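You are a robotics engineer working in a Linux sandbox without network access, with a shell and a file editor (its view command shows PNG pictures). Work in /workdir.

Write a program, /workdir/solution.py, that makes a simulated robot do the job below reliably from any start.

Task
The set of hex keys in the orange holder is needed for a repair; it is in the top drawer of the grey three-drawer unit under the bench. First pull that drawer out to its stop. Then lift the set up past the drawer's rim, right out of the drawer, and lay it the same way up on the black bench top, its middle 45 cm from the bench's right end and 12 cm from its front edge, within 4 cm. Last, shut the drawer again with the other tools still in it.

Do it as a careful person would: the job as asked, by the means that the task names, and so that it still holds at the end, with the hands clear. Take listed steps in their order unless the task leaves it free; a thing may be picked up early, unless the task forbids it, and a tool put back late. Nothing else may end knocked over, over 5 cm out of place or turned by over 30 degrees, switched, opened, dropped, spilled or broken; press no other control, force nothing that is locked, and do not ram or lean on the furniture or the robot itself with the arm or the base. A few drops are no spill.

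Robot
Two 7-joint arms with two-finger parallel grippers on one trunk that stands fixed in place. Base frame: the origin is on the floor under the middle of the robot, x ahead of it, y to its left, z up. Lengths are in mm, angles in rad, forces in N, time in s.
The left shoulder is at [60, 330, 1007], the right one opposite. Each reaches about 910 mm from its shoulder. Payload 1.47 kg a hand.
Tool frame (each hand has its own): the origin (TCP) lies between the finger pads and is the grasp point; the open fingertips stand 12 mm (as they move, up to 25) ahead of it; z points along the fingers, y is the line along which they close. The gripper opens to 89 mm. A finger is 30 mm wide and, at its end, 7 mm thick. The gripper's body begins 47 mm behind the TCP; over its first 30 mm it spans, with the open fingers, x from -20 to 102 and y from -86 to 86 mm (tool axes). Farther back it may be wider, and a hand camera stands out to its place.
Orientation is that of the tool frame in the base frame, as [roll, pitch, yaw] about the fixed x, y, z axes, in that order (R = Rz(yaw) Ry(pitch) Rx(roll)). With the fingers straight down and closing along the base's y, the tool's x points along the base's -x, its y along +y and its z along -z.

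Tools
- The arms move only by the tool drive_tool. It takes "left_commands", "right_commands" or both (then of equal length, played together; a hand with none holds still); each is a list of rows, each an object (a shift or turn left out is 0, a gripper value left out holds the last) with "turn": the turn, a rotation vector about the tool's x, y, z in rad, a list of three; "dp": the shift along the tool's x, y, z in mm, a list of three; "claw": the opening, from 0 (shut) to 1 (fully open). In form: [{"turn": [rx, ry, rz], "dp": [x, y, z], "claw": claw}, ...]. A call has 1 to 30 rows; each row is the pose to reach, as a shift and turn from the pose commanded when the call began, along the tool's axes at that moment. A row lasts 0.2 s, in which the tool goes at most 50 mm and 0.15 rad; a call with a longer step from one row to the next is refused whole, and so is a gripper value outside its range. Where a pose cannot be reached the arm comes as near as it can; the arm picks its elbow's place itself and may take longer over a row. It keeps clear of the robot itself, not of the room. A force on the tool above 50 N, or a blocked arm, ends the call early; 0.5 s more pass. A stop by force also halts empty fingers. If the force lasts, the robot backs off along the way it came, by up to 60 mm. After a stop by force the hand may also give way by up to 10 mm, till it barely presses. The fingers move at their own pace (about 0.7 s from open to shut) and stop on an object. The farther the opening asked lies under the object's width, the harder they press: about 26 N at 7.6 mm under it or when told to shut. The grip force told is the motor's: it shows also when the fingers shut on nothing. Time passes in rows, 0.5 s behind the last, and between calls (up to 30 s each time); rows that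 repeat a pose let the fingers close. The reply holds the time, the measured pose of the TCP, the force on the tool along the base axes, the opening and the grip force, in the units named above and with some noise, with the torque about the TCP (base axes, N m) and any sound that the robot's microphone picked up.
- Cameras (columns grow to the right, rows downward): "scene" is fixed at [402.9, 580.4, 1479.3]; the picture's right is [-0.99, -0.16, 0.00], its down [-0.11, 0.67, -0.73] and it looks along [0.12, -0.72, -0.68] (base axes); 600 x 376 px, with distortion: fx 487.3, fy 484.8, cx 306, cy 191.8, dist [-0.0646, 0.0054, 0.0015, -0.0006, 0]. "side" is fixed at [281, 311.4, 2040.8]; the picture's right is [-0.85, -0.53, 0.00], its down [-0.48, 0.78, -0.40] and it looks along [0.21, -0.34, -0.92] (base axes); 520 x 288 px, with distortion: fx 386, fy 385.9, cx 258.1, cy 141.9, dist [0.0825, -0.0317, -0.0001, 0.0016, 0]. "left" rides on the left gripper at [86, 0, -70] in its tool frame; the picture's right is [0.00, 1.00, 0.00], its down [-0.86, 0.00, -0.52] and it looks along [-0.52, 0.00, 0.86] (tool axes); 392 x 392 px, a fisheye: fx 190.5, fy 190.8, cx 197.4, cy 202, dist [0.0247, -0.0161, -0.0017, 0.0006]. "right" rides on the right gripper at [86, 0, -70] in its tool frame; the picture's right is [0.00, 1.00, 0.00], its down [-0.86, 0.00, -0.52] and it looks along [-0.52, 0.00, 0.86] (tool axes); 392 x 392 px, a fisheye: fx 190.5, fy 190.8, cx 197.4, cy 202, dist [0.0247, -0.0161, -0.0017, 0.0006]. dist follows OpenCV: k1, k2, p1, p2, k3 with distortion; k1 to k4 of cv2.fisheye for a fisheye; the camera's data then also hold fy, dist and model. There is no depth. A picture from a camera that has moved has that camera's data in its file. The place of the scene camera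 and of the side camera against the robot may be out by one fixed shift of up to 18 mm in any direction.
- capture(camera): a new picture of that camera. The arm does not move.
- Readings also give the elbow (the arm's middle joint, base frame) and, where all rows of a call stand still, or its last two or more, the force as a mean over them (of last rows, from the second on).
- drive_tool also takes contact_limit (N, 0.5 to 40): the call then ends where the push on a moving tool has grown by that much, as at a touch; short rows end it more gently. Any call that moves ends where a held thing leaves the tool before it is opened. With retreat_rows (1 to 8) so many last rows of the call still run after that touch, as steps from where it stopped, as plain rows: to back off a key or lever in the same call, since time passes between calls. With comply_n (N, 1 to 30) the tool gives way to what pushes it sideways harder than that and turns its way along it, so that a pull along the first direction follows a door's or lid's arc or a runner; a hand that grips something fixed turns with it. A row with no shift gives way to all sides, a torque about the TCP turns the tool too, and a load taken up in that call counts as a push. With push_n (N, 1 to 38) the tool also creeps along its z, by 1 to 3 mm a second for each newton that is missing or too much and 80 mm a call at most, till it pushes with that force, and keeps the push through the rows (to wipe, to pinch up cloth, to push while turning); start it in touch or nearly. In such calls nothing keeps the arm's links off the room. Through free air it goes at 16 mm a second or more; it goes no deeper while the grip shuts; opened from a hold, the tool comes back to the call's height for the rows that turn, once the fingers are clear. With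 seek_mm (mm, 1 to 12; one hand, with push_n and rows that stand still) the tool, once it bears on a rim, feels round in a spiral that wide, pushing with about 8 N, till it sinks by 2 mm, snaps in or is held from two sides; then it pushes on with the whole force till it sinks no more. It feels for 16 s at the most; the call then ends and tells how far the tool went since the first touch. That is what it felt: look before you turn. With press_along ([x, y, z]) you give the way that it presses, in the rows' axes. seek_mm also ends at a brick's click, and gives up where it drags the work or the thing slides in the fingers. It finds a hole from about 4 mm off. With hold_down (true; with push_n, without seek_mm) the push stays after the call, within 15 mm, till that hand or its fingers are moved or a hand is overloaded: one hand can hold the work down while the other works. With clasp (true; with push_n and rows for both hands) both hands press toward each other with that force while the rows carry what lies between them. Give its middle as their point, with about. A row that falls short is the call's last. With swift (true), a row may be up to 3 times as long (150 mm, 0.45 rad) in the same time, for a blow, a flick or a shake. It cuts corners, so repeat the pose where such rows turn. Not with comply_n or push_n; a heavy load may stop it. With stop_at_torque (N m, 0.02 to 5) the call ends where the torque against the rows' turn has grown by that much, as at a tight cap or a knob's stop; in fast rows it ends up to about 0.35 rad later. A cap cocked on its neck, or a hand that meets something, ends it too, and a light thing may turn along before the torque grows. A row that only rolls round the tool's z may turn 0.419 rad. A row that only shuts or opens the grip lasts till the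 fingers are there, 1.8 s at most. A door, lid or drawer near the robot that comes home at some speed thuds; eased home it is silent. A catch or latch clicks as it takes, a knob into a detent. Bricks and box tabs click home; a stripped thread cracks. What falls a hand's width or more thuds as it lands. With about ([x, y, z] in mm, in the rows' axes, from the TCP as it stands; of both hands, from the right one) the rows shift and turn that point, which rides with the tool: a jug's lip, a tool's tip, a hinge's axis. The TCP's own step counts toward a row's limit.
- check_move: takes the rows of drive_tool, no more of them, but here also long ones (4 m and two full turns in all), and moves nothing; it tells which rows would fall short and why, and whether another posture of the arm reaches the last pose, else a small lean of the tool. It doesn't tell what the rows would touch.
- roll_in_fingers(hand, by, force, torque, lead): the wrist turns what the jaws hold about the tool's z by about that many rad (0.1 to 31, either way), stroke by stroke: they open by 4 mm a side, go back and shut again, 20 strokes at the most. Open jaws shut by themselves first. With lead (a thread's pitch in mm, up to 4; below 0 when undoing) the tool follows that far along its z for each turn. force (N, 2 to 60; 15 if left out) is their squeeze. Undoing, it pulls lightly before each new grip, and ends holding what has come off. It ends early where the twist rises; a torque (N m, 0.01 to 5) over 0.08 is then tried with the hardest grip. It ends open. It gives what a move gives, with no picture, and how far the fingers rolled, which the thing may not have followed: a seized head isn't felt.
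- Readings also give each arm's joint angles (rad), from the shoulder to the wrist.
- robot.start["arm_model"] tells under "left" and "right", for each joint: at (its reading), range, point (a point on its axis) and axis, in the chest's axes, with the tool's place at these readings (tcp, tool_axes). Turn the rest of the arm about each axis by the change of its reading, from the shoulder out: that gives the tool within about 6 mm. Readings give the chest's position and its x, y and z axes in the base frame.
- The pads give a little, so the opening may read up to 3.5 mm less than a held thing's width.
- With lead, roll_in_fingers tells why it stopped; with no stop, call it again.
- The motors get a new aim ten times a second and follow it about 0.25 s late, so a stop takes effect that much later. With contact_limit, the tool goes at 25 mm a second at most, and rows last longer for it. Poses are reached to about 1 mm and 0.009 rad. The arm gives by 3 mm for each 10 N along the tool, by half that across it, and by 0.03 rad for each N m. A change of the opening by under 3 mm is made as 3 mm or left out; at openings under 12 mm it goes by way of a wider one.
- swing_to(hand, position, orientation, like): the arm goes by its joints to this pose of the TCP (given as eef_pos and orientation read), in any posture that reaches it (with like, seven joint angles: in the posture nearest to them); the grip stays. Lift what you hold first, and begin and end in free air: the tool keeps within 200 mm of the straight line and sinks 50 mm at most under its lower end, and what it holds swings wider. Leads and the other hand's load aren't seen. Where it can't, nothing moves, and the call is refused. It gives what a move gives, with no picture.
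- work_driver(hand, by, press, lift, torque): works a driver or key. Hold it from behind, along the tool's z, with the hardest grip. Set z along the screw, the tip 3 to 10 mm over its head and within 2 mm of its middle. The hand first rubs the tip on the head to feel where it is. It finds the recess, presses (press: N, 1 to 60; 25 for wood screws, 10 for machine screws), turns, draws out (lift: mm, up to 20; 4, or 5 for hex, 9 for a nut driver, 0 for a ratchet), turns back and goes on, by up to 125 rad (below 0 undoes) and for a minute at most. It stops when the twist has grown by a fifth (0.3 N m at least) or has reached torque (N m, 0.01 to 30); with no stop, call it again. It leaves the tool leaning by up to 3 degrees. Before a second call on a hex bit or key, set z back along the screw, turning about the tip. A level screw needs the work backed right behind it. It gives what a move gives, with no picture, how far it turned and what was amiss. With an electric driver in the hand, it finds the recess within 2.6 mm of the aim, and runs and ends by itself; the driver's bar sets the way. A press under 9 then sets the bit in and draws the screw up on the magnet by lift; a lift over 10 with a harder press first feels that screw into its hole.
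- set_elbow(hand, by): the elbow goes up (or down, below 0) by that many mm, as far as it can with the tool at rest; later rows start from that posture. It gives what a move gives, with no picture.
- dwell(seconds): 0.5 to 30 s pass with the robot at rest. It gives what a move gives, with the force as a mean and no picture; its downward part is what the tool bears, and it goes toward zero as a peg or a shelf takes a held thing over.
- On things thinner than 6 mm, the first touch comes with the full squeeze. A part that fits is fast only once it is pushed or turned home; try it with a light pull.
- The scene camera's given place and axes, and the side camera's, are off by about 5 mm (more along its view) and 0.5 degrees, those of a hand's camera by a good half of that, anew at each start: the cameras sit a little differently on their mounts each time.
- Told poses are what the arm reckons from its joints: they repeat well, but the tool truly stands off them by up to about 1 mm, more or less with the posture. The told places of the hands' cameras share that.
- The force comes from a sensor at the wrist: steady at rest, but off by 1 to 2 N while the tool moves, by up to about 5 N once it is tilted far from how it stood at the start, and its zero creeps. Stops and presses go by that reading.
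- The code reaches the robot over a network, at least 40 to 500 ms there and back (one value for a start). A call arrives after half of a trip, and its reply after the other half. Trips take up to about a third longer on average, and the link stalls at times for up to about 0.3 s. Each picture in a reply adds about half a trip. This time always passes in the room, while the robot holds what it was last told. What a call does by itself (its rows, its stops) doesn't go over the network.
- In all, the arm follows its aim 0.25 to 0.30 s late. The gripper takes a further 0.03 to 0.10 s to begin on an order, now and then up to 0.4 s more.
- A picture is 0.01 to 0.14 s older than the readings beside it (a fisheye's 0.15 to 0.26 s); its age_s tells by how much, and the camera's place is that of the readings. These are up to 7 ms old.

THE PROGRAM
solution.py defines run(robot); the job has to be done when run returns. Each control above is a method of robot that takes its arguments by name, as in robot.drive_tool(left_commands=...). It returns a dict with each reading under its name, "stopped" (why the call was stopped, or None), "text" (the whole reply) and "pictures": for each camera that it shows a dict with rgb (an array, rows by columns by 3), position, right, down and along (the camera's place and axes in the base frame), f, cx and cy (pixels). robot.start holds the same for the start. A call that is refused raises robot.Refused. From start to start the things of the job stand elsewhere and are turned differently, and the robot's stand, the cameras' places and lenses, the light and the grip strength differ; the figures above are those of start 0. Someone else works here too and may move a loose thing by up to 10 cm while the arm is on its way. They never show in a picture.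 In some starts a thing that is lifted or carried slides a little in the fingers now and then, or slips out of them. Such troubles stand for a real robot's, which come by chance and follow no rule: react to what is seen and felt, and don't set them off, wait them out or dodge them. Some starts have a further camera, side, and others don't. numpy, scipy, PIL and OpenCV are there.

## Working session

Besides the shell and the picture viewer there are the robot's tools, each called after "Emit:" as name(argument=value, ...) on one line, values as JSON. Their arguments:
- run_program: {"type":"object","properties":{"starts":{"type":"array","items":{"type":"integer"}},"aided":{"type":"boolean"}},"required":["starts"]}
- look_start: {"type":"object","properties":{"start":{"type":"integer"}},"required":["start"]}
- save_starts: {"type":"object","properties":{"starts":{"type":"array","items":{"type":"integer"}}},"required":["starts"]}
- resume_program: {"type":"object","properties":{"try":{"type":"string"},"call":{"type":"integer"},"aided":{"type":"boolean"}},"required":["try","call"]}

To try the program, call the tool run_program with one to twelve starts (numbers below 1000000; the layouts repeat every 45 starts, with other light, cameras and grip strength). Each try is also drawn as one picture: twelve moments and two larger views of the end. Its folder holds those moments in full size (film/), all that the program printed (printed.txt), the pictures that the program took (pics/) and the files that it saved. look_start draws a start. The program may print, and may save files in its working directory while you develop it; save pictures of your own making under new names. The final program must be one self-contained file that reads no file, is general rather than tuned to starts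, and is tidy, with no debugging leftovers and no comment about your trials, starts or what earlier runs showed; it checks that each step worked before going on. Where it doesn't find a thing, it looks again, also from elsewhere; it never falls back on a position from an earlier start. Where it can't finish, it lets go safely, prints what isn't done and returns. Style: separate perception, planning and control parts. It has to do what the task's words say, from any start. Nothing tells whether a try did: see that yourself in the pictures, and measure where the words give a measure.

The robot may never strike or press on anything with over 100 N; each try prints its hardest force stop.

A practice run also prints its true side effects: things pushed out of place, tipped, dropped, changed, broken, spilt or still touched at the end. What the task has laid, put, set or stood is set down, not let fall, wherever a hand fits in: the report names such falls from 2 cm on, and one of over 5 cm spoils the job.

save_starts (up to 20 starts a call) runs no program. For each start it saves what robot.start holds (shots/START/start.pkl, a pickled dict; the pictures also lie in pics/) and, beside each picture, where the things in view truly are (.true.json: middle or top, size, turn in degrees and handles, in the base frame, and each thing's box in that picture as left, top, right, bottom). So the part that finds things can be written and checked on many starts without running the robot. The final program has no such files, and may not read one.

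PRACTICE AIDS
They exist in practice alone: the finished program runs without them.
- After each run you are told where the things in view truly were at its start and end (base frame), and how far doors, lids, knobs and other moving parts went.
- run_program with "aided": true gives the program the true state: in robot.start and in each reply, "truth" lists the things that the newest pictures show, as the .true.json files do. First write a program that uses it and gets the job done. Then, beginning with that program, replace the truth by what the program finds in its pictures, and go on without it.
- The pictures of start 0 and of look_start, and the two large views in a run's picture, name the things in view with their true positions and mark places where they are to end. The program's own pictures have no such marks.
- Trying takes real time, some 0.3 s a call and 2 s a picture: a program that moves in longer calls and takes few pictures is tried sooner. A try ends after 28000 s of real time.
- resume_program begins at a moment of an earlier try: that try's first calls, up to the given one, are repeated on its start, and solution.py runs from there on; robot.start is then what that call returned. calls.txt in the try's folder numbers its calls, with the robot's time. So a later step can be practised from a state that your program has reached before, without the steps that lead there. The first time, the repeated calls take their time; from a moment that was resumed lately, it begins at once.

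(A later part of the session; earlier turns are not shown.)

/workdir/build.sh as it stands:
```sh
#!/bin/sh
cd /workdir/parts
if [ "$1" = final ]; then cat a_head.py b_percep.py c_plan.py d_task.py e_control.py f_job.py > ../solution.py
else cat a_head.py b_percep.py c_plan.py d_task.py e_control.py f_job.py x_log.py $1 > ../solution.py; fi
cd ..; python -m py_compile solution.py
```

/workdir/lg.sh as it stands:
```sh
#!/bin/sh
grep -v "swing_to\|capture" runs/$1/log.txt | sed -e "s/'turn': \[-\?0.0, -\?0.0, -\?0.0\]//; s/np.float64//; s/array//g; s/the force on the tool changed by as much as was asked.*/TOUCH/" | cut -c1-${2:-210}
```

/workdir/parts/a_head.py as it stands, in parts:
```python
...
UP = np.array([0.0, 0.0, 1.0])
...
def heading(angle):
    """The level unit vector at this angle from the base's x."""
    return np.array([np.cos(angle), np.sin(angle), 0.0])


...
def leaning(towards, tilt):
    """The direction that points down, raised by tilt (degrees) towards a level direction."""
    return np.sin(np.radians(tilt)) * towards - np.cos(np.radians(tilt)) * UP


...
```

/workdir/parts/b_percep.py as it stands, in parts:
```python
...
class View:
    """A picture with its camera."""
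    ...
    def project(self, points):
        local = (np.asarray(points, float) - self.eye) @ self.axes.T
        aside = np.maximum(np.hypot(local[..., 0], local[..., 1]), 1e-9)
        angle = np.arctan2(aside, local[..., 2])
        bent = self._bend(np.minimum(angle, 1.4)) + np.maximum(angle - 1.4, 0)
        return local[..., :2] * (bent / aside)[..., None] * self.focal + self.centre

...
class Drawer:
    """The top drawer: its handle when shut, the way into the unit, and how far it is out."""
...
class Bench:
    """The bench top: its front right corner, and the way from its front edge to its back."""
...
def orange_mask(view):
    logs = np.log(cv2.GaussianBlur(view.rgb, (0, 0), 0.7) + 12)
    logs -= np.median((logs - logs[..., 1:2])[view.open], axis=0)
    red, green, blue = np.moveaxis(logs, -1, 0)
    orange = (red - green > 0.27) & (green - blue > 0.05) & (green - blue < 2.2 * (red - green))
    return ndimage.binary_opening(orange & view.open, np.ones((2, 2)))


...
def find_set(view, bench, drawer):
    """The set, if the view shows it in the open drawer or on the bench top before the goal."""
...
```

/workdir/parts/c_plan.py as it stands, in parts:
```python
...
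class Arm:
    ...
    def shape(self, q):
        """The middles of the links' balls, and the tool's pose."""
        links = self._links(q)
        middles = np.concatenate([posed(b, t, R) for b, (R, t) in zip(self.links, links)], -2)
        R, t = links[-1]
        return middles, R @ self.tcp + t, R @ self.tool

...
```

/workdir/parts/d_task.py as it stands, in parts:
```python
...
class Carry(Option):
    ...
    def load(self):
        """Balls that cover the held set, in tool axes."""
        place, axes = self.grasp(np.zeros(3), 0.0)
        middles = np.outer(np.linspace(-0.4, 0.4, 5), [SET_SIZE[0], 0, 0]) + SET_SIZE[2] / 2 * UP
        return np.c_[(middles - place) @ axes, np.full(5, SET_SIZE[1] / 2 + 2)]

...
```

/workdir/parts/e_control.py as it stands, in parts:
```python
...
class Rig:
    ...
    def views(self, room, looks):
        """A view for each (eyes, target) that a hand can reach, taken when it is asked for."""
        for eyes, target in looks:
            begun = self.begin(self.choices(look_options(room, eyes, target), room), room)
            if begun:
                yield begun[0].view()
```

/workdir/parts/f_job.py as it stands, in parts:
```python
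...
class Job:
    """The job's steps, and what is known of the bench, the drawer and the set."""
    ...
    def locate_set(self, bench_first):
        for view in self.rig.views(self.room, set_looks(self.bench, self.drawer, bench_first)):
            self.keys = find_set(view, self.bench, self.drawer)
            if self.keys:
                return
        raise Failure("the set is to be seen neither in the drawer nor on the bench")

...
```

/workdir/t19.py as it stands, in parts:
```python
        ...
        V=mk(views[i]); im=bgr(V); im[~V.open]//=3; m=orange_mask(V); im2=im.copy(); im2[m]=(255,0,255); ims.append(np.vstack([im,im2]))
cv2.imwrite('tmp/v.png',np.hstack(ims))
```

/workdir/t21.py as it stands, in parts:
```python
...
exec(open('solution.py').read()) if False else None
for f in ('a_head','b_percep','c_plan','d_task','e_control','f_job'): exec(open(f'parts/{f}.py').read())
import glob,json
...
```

```bash
cd /workdir && ./lg.sh 018_start34 200 | grep -n "measure_bench\|find_handle" ; cat > parts/x_ring.py <<'E'

def _run(robot):
    job = Job(robot)
    job.bench = Bench(np.array([720.5, -398.7, 798.]), 0.0); job.drawer = Drawer(np.array([742., -20, 570.]), 0.0, 455)
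    job.rig.hands[1].parked = True
    job.locate_set(False)
    k = job.keys
    looks = []
    for a in (90, -90):
        for rise in (35, 50, 65):
            looks.append(([k.foot + 18 * UP - d * leaning(heading(k.yaw + np.radians(a + b)), 90 - rise) for d in (170, 220) for b in (0, 25, -25)], k.foot + 18 * UP))
    for v in job.rig.views(job.room, looks):
        find_set(v, job.bench, job.drawer)
E
./build.sh x_ring.py
```

```text
3:  >> measure_bench [2, 3] Bench(corner=([ 725.3, -396.7,  796.3]), yaw=(-1.4249276247111156e-05))
4:  >> find_handle [4, 5] [743.7 -16.8 570.5]
65:  >> find_handle [10, 11] [742.  -21.  570.4]
```

Emit:
resume_program(try="017_start34", call=74, aided=true)

```text
start 34: the program ran to its end; ended at 143 s after 22 calls; force stops 0; side effects: hex key set was dropped, not set down; hex key set was let fall 6 cm into its place; picture: runs/019_start34/film.png
truly, at the start (base frame, mm): top drawer unit drawer middle [981.0, -20.0, 554.0], slid to 0.0 (shut 0.0, open 455.0); right bench end top [870.0, -150.0, 800.0], turned -90.0 degrees
truly, at the end (base frame, mm): top drawer unit drawer middle [526.0, -20.0, 554.0], slid to 454.9 (shut 0.0, open 455.0); hex key set middle [621.0, 42.0, 555.0], turned -11.0 degrees; right bench end top [870.0, -150.0, 800.0], turned -90.0 degrees; insulating tape middle [630.0, -85.0, 547.0], turned -80.0 degrees; pliers middle [702.0, -71.0, 545.0], turned -90.0 degrees; repair ticket middle [820.0, -230.0, 800.0], turned -85.0 degrees; middle drawer unit drawer middle [978.0, -20.0, 384.0], slid to 0.0 (shut 0.0, open 455.0); rechargeable battery middle [1016.0, 0.0, 811.0], turned -90.0 degrees
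truly, parts that move: top drawer unit drawer slides from 0 (shut) to 455 (open) mm: 0 at the start, 0 to 455 on the way, 454.9 at the end; kitchen scale tare button slides from 0 (shut) to 2 (open) mm: -0 at the start, -0 to -0 on the way, -0 at the end; middle drawer unit drawer slides from 0 (shut) to 455 (open) mm: 0 at the start, 0 to 0 on the way, 0 at the end; charge button slides from 0 (shut) to 2 (open) mm: -0 at the start, -0 to -0 on the way, -0 at the end
ls
```

```bash
cd /workdir && ./lg.sh 019_start34 220; cat > t23.py <<'E'
import sys,pickle
for f in ('a_head','b_percep'): exec(open(f'parts/{f}.py').read())
from PIL import Image
views,calls=pickle.load(open(f'runs/{sys.argv[1]}/views.pkl','rb'))
idx=[int(a) for a in sys.argv[2:]] or range(len(views))
tiles=[]
for i in idx:
    d=views[i]; v=View(d['picture'],d['balls']); t=d['truth'].get('hex key set')
    if not t: continue
    c=v.project(np.array(t['centre'],float)); r=60
    m=orange_mask(v)
    pad=lambda a: np.pad(a,((r,r),(r,r),(0,0)))[int(c[1]):int(c[1])+2*r,int(c[0]):int(c[0])+2*r]
    a=pad(np.uint8(v.rgb)); b=pad(np.uint8(np.dstack([m*255]*3)))
    if a.shape[:2]!=(2*r,2*r): continue
    im=np.vstack([cv2.resize(a,None,fx=2.5,fy=2.5,interpolation=cv2.INTER_CUBIC),cv2.resize(b,None,fx=2.5,fy=2.5,interpolation=cv2.INTER_NEAREST)])
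    cv2.putText(im,str(i),(5,20),0,0.7,(0,255,0),2); tiles.append(im)
    print(i,{k:t[k] for k in t if k not in('name','box')}, v.eye.round())
n=6
while len(tiles)%n: tiles.append(tiles[0]*0)
Image.fromarray(np.vstack([np.hstack(tiles[i:i+n]) for i in range(0,len(tiles),n)])).save('tmp/v.png')
E
python t23.py 019_start34
```

```text
== locate_set out 455
  >> find_set [0] KeySet(foot=([626.7,  43. , 537. ]), yaw=(2.970941665202014), keys_up=np.False_) {'centre': [621.0, 42.0, 555.0], 'yaw': -11.0, 'tilt': 90}
  >> find_set [1] KeySet(foot=([623. ,  38.5, 537. ]), yaw=(2.9435898055595517), keys_up=np.False_) {'centre': [621.0, 42.0, 555.0], 'yaw': -11.0, 'tilt': 90}
  >> find_set [2] KeySet(foot=([623.4,  39.7, 537. ]), yaw=(2.9440353887877735), keys_up=np.False_) {'centre': [621.0, 42.0, 555.0], 'yaw': -11.0, 'tilt': 90}
  >> find_set [3] KeySet(foot=([622.9,  50.1, 537. ]), yaw=(2.9490894801568457), keys_up=np.False_) {'centre': [621.0, 42.0, 555.0], 'yaw': -11.0, 'tilt': 90}
  >> find_set [4] KeySet(foot=([623. ,  46.2, 537. ]), yaw=(2.944470972087854), keys_up=np.False_) {'centre': [621.0, 42.0, 555.0], 'yaw': -11.0, 'tilt': 90}
  >> find_set [5] KeySet(foot=([622.9,  44.5, 537. ]), yaw=(2.954025677477048), keys_up=np.False_) {'centre': [621.0, 42.0, 555.0], 'yaw': -11.0, 'tilt': 90}
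0 {'centre': [621.0, 42.0, 555.0], 'size': [105.0, 36.0, 28.0], 'yaw': -11.0, 'tilt': 90, 'foot_top_z': [537.0, 573.0]} [518. -20. 840.]
1 {'centre': [621.0, 42.0, 555.0], 'size': [105.0, 36.0, 28.0], 'yaw': -11.0, 'tilt': 90, 'foot_top_z': [537.0, 573.0]} [645. 152. 685.]
2 {'centre': [621.0, 42.0, 555.0], 'size': [105.0, 36.0, 28.0], 'yaw': -11.0, 'tilt': 90, 'foot_top_z': [537.0, 573.0]} [640. 115. 709.]
3 {'centre': [621.0, 42.0, 555.0], 'size': [105.0, 36.0, 28.0], 'yaw': -11.0, 'tilt': 90, 'foot_top_z': [537.0, 573.0]} [604. -94. 651.]
4 {'centre': [621.0, 42.0, 555.0], 'size': [105.0, 36.0, 28.0], 'yaw': -11.0, 'tilt': 90, 'foot_top_z': [537.0, 573.0]} [609. -64. 685.]
5 {'centre': [621.0, 42.0, 555.0], 'size': [105.0, 36.0, 28.0], 'yaw': -11.0, 'tilt': 90, 'foot_top_z': [537.0, 573.0]} [615. -27. 708.]
```

View /workdir/tmp/v.png

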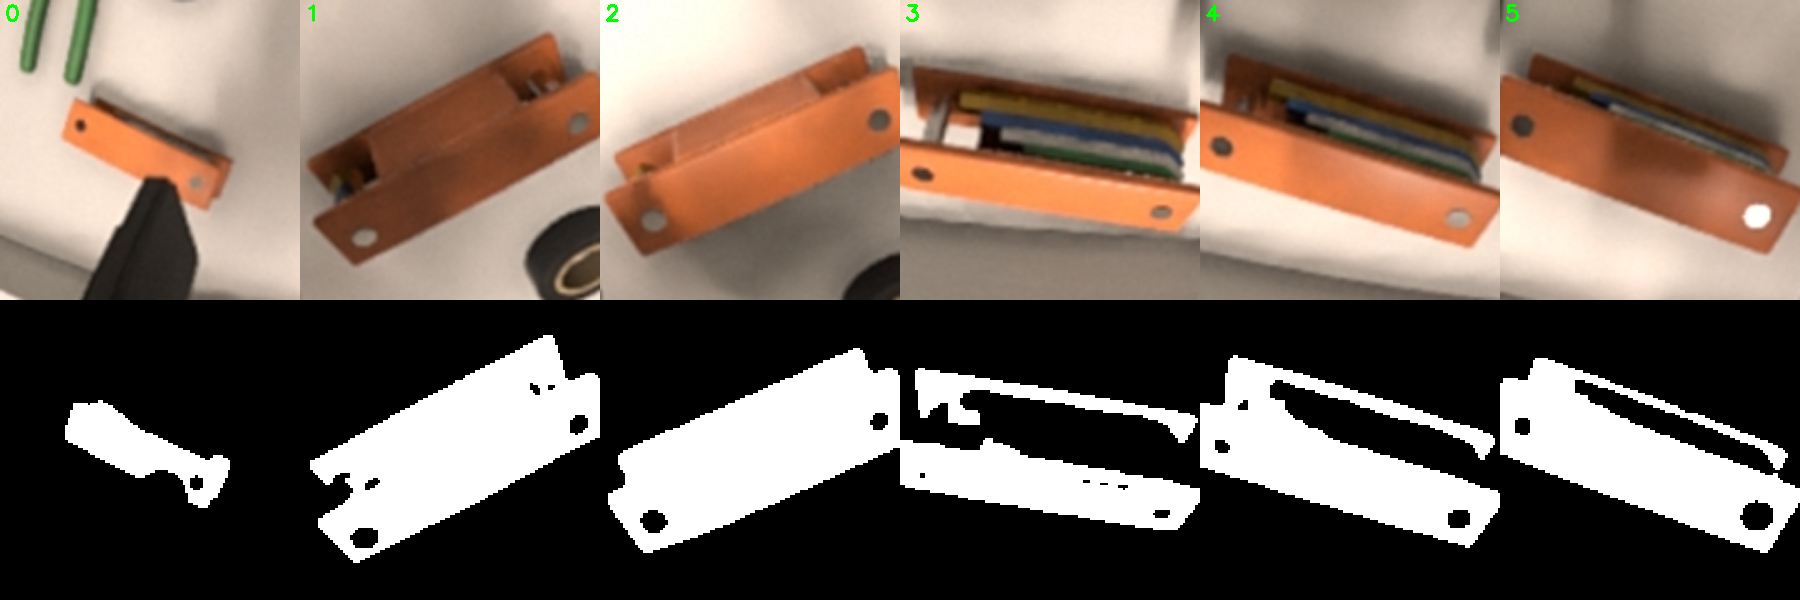

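```bash
cd /workdir && python - <<'E'
import pickle,glob,numpy as np
seen={}
for f in sorted(glob.glob('runs/*/views.pkl')):
    try: views,calls=pickle.load(open(f,'rb'))
    except Exception as e: continue
    s=int(f.split('start')[1].split('/')[0])%45
    for d in views:
        t=d['truth']; D=t.get('top drawer unit drawer')
        if not D or 'pliers' not in t or 'insulating tape' not in t: continue
        h=np.array(D['handles'][0],float); inw=-np.array(D['axis'],float); left=np.cross([0,0,1],inw)
        loc=lambda n:[round((np.array(t[n]['centre'])-h)@inw),round((np.array(t[n]['centre'])-h)@left)]
        if loc('pliers')[0]<200: continue
        seen.setdefault(s,(loc('hex key set') if 'hex key set' in t else None,loc('pliers'),t['pliers']['yaw'],loc('insulating tape'),t['pliers']['size'],t['insulating tape']['size']))
for s in sorted(seen): print(s,seen[s])
E
ls runs | tr '\n' ' '; ./lg.sh $(ls -d runs/*start14 | tail -1 | cut -d/ -f2) 200 | sed -n '/== nudge/,/== take/p'
```

```text
0 ([172, 27], [369, -51], -90.0, [297, -65], [173.0, 40.0, 16.0], [62.0, 62.0, 19.0])
1 ([148, 66], [363, -51], -90.0, [291, -65], [173.0, 40.0, 16.0], [62.0, 62.0, 19.0])
2 ([144, 43], [361, -51], -90.0, [289, -65], [173.0, 40.0, 16.0], [62.0, 62.0, 19.0])
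3 ([123, 68], [366, -51], -90.0, [294, -65], [173.0, 40.0, 16.0], [62.0, 62.0, 19.0])
4 ([183, 55], [356, -51], -90.0, [284, -65], [173.0, 40.0, 16.0], [62.0, 62.0, 19.0])
5 ([126, 45], [354, -51], -90.0, [282, -65], [173.0, 40.0, 16.0], [62.0, 62.0, 19.0])
6 ([189, 68], [403, -51], -90.0, [331, -65], [173.0, 40.0, 16.0], [62.0, 62.0, 19.0])
7 ([152, 39], [386, -51], -90.0, [314, -65], [173.0, 40.0, 16.0], [62.0, 62.0, 19.0])
8 ([194, 39], [372, -51], -45.0, [299, -65], [173.0, 40.0, 16.0], [62.0, 62.0, 19.0])
9 ([159, 41], [383, -51], -45.0, [310, -65], [173.0, 40.0, 16.0], [62.0, 62.0, 19.0])
10 ([156, 17], [473, -51], -90.0, [401, -65], [173.0, 40.0, 16.0], [62.0, 62.0, 19.0])
11 ([195, 32], [370, -52], -45.0, [297, -65], [173.0, 40.0, 16.0], [62.0, 62.0, 19.0])
12 ([155, 38], [385, -51], -45.0, [312, -65], [173.0, 40.0, 16.0], [62.0, 62.0, 19.0])
13 ([150, 34], [475, -51], -90.0, [403, -65], [173.0, 40.0, 16.0], [62.0, 62.0, 19.0])
14 ([103, 45], [417, -51], -90.0, [345, -65], [173.0, 40.0, 16.0], [62.0, 62.0, 19.0])
15 ([161, 56], [398, -51], -135.0, [325, -65], [173.0, 40.0, 16.0], [62.0, 62.0, 19.0])
16 ([207, 57], [408, -51], -90.0, [336, -65], [173.0, 40.0, 16.0], [62.0, 62.0, 19.0])
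17 ([215, 23], [410, -51], -90.0, [338, -65], [173.0, 40.0, 16.0], [62.0, 62.0, 19.0])
18 ([149, 21], [381, -51], -90.0, [309, -65], [173.0, 40.0, 16.0], [62.0, 62.0, 19.0])
19 ([195, 63], [380, -51], -90.0, [308, -65], [173.0, 40.0, 16.0], [62.0, 62.0, 19.0])
20 ([172, 68], [392, -51], -90.0, [321, -65], [173.0, 40.0, 16.0], [62.0, 62.0, 19.0])
21 ([207, 42], [376, -51], -90.0, [304, -65], [173.0, 40.0, 16.0], [62.0, 62.0, 19.0])
22 ([159, 69], [389, -51], -90.0, [317, -65], [173.0, 40.0, 16.0], [62.0, 62.0, 19.0])
23 ([147, 56], [360, -51], -90.0, [288, -65], [173.0, 40.0, 16.0], [62.0, 62.0, 19.0])
24 ([142, 20], [376, -51], -90.0, [304, -65], [173.0, 40.0, 16.0], [62.0, 62.0, 19.0])
25 ([187, 34], [392, -51], -45.0, [320, -65], [173.0, 40.0, 16.0], [62.0, 62.0, 19.0])
26 ([164, 34], [479, -51], -90.0, [408, -65], [173.0, 40.0, 16.0], [62.0, 62.0, 19.0])
27 ([132, 44], [352, -51], -90.0, [280, -65], [173.0, 40.0, 16.0], [62.0, 62.0, 19.0])
28 ([152, 26], [394, -51], -90.0, [322, -65], [173.0, 40.0, 16.0], [62.0, 62.0, 19.0])
29 ([139, 34], [361, -51], -90.0, [289, -65], [173.0, 40.0, 16.0], [62.0, 62.0, 19.0])
30 ([208, 69], [405, -51], -90.0, [333, -65], [173.0, 40.0, 16.0], [62.0, 62.0, 19.0])
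31 ([173, 53], [398, -51], -90.0, [326, -65], [173.0, 40.0, 16.0], [62.0, 62.0, 19.0])
34 ([127, 59], [415, -51], -90.0, [343, -65], [173.0, 40.0, 16.0], [62.0, 62.0, 19.0])
003_start0 004_start0 005_start0 006_start1 006_start15 006_start23 006_start4 006_start8 006_start9 007_start0 007_start1 008_start2 008_start3 008_start4 008_start5 008_start6 008_start7 008_start8 008_start9 009_start15 009_start23 009_start30 009_start7 010_start10 010_start11 010_start12 010_start13 010_start14 010_start16 010_start17 010_start18 010_start19 010_start6 011_start14 012_start14 013_start20 013_start21 013_start22 013_start24 013_start25 013_start26 013_start27 013_start28 013_start29 013_start31 013_start51 013_start52 014_start29 015_start29 016_start1 016_start15 016_start23 016_start8 017_start32 017_start33 017_start34 017_start35 017_start36 017_start37 018_start34 018_start79 019_start34 == nudge_set out 454.6
  >> find_set [7] None {'centre': [340.0, 25.0, 551.0], 'yaw': -83.0, 'tilt': 0}
== locate_set out 454.6
58 96.9 drive_tool right 1 {'claw': 1.0}  p [466.8, -57.0, 734.6] F [0.2, 0.1, 0.0] T [-0.01, 0.03, 0.01] o 88.7 0.0  
  >> find_set [8] KeySet(foot=([337.5,  24.4, 536. ]), yaw=(1.7164999721677905)) {'centre': [340.0, 25.0, 551.0], 'yaw': -83.0, 'tilt': 0}
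== regrips out 454.6
61 100.1 drive_tool right 1 {'claw': 0.45}  p [466.8, -57.0, 734.6] F [0.2, 0.1, 0.1] T [-0.02, 0.03, 0.01] o 40.0 0.0  
63 check_move right every row is in reach
== nudge_set out 454.6
  >> find_set [9] None {'centre': [340.0, 25.0, 551.0], 'yaw': -83.0, 'tilt': 0}
== locate_set out 454.6
68 107.9 drive_tool right 1 {'claw': 1.0}  p [467.2, -56.8, 734.6] F [0.1, 0.0, 0.0] T [0.0, 0.01, 0.01] o 88.7 0.1  
  >> find_set [10] KeySet(foot=([337.5,  23.7, 536. ]), yaw=(1.7069668500343556)) {'centre': [340.0, 25.0, 551.0], 'yaw': -83.0, 'tilt': 0}
== regrips out 454.6
71 111.4 drive_tool right 1 {'claw': 0.45}  p [467.1, -56.8, 734.5] F [0.1, 0.1, -0.1] T [0.0, 0.02, 0.01] o 40.3 0.1  
73 check_move right every row is in reach
== nudge_set out 454.6
  >> find_set [11] None {'centre': [340.0, 25.0, 551.0], 'yaw': -83.0, 'tilt': 0}
== locate_set out 454.6
78 119.0 drive_tool right 1 {'claw': 1.0}  p [467.5, -56.9, 734.1] F [0.0, -0.2, 0.1] T [0.03, 0.0, -0.01] o 88.7 0.0  
  >> find_set [12] KeySet(foot=([337.3,  23.9, 536. ]), yaw=(1.7084437198776117)) {'centre': [340.0, 25.0, 551.0], 'yaw': -83.0, 'tilt': 0}
== regrips out 454.6
81 122.3 drive_tool right 1 {'claw': 0.45}  p [467.5, -56.9, 734.1] F [0.0, -0.2, 0.0] T [0.03, 0.0, -0.01] o 39.7 0.0  
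84 check_move right every row is in reach
== nudge_set out 454.6
  >> find_set [13] KeySet(foot=([338.3,  25.4, 536. ]), yaw=(1.708547806048056)) {'centre': [340.0, 25.0, 551.0], 'yaw': -83.0, 'tilt': 0}
87 130.5 drive_tool right 3 {'dp': [1.08, -1.35, 56.0], } 4 p [338.6, 25.4, 601.8] F [0.0, -0.3, 0.3] T [0.05, -0.01, 0.0] o 39.7 0.0  
88 133.3 drive_tool right 22 {'dp': [-0.33, -0.02, 33.9], } 4 p [338.2, 25.3, 589.0] F [0.6, -0.1, 0.6] T [0.0, 0.05, 0.01] o 39.7 0.5 stopped in row 11 (right hand): TOUCH
89 140.1 drive_tool right 30 {'dp': [57.18, 9.23, 0.11], }  p [396.4, 24.6, 588.8] F [-0.8, -0.7, 6.1] T [-0.04, 0.02, -0.02] o 40.0 0.0  
90 141.4 drive_tool right 3 {'dp': [-0.0, -0.03, -70.0], }  p [396.2, 23.6, 656.2] F [0.2, 0.1, 0.3] T [-0.02, 0.03, -0.01] o 39.7 0.1  
  >> find_set [14] KeySet(foot=([398.,  25., 536.]), yaw=(1.6934084695596683)) {'centre': [398.0, 24.0, 551.0], 'yaw': -83.0, 'tilt': 0}
96 153.0 drive_tool right 1 {'claw': 0.61}  p [398.8, 18.0, 640.2] F [-0.3, 0.2, -0.1] T [-0.01, -0.03, -0.03] o 53.6 0.0  
97 check_move right every row is in reach
== take_set tilt 35 along 0 swivel -47 cost 1.9 site [790.9  50.8 797.6] out 454.6
```

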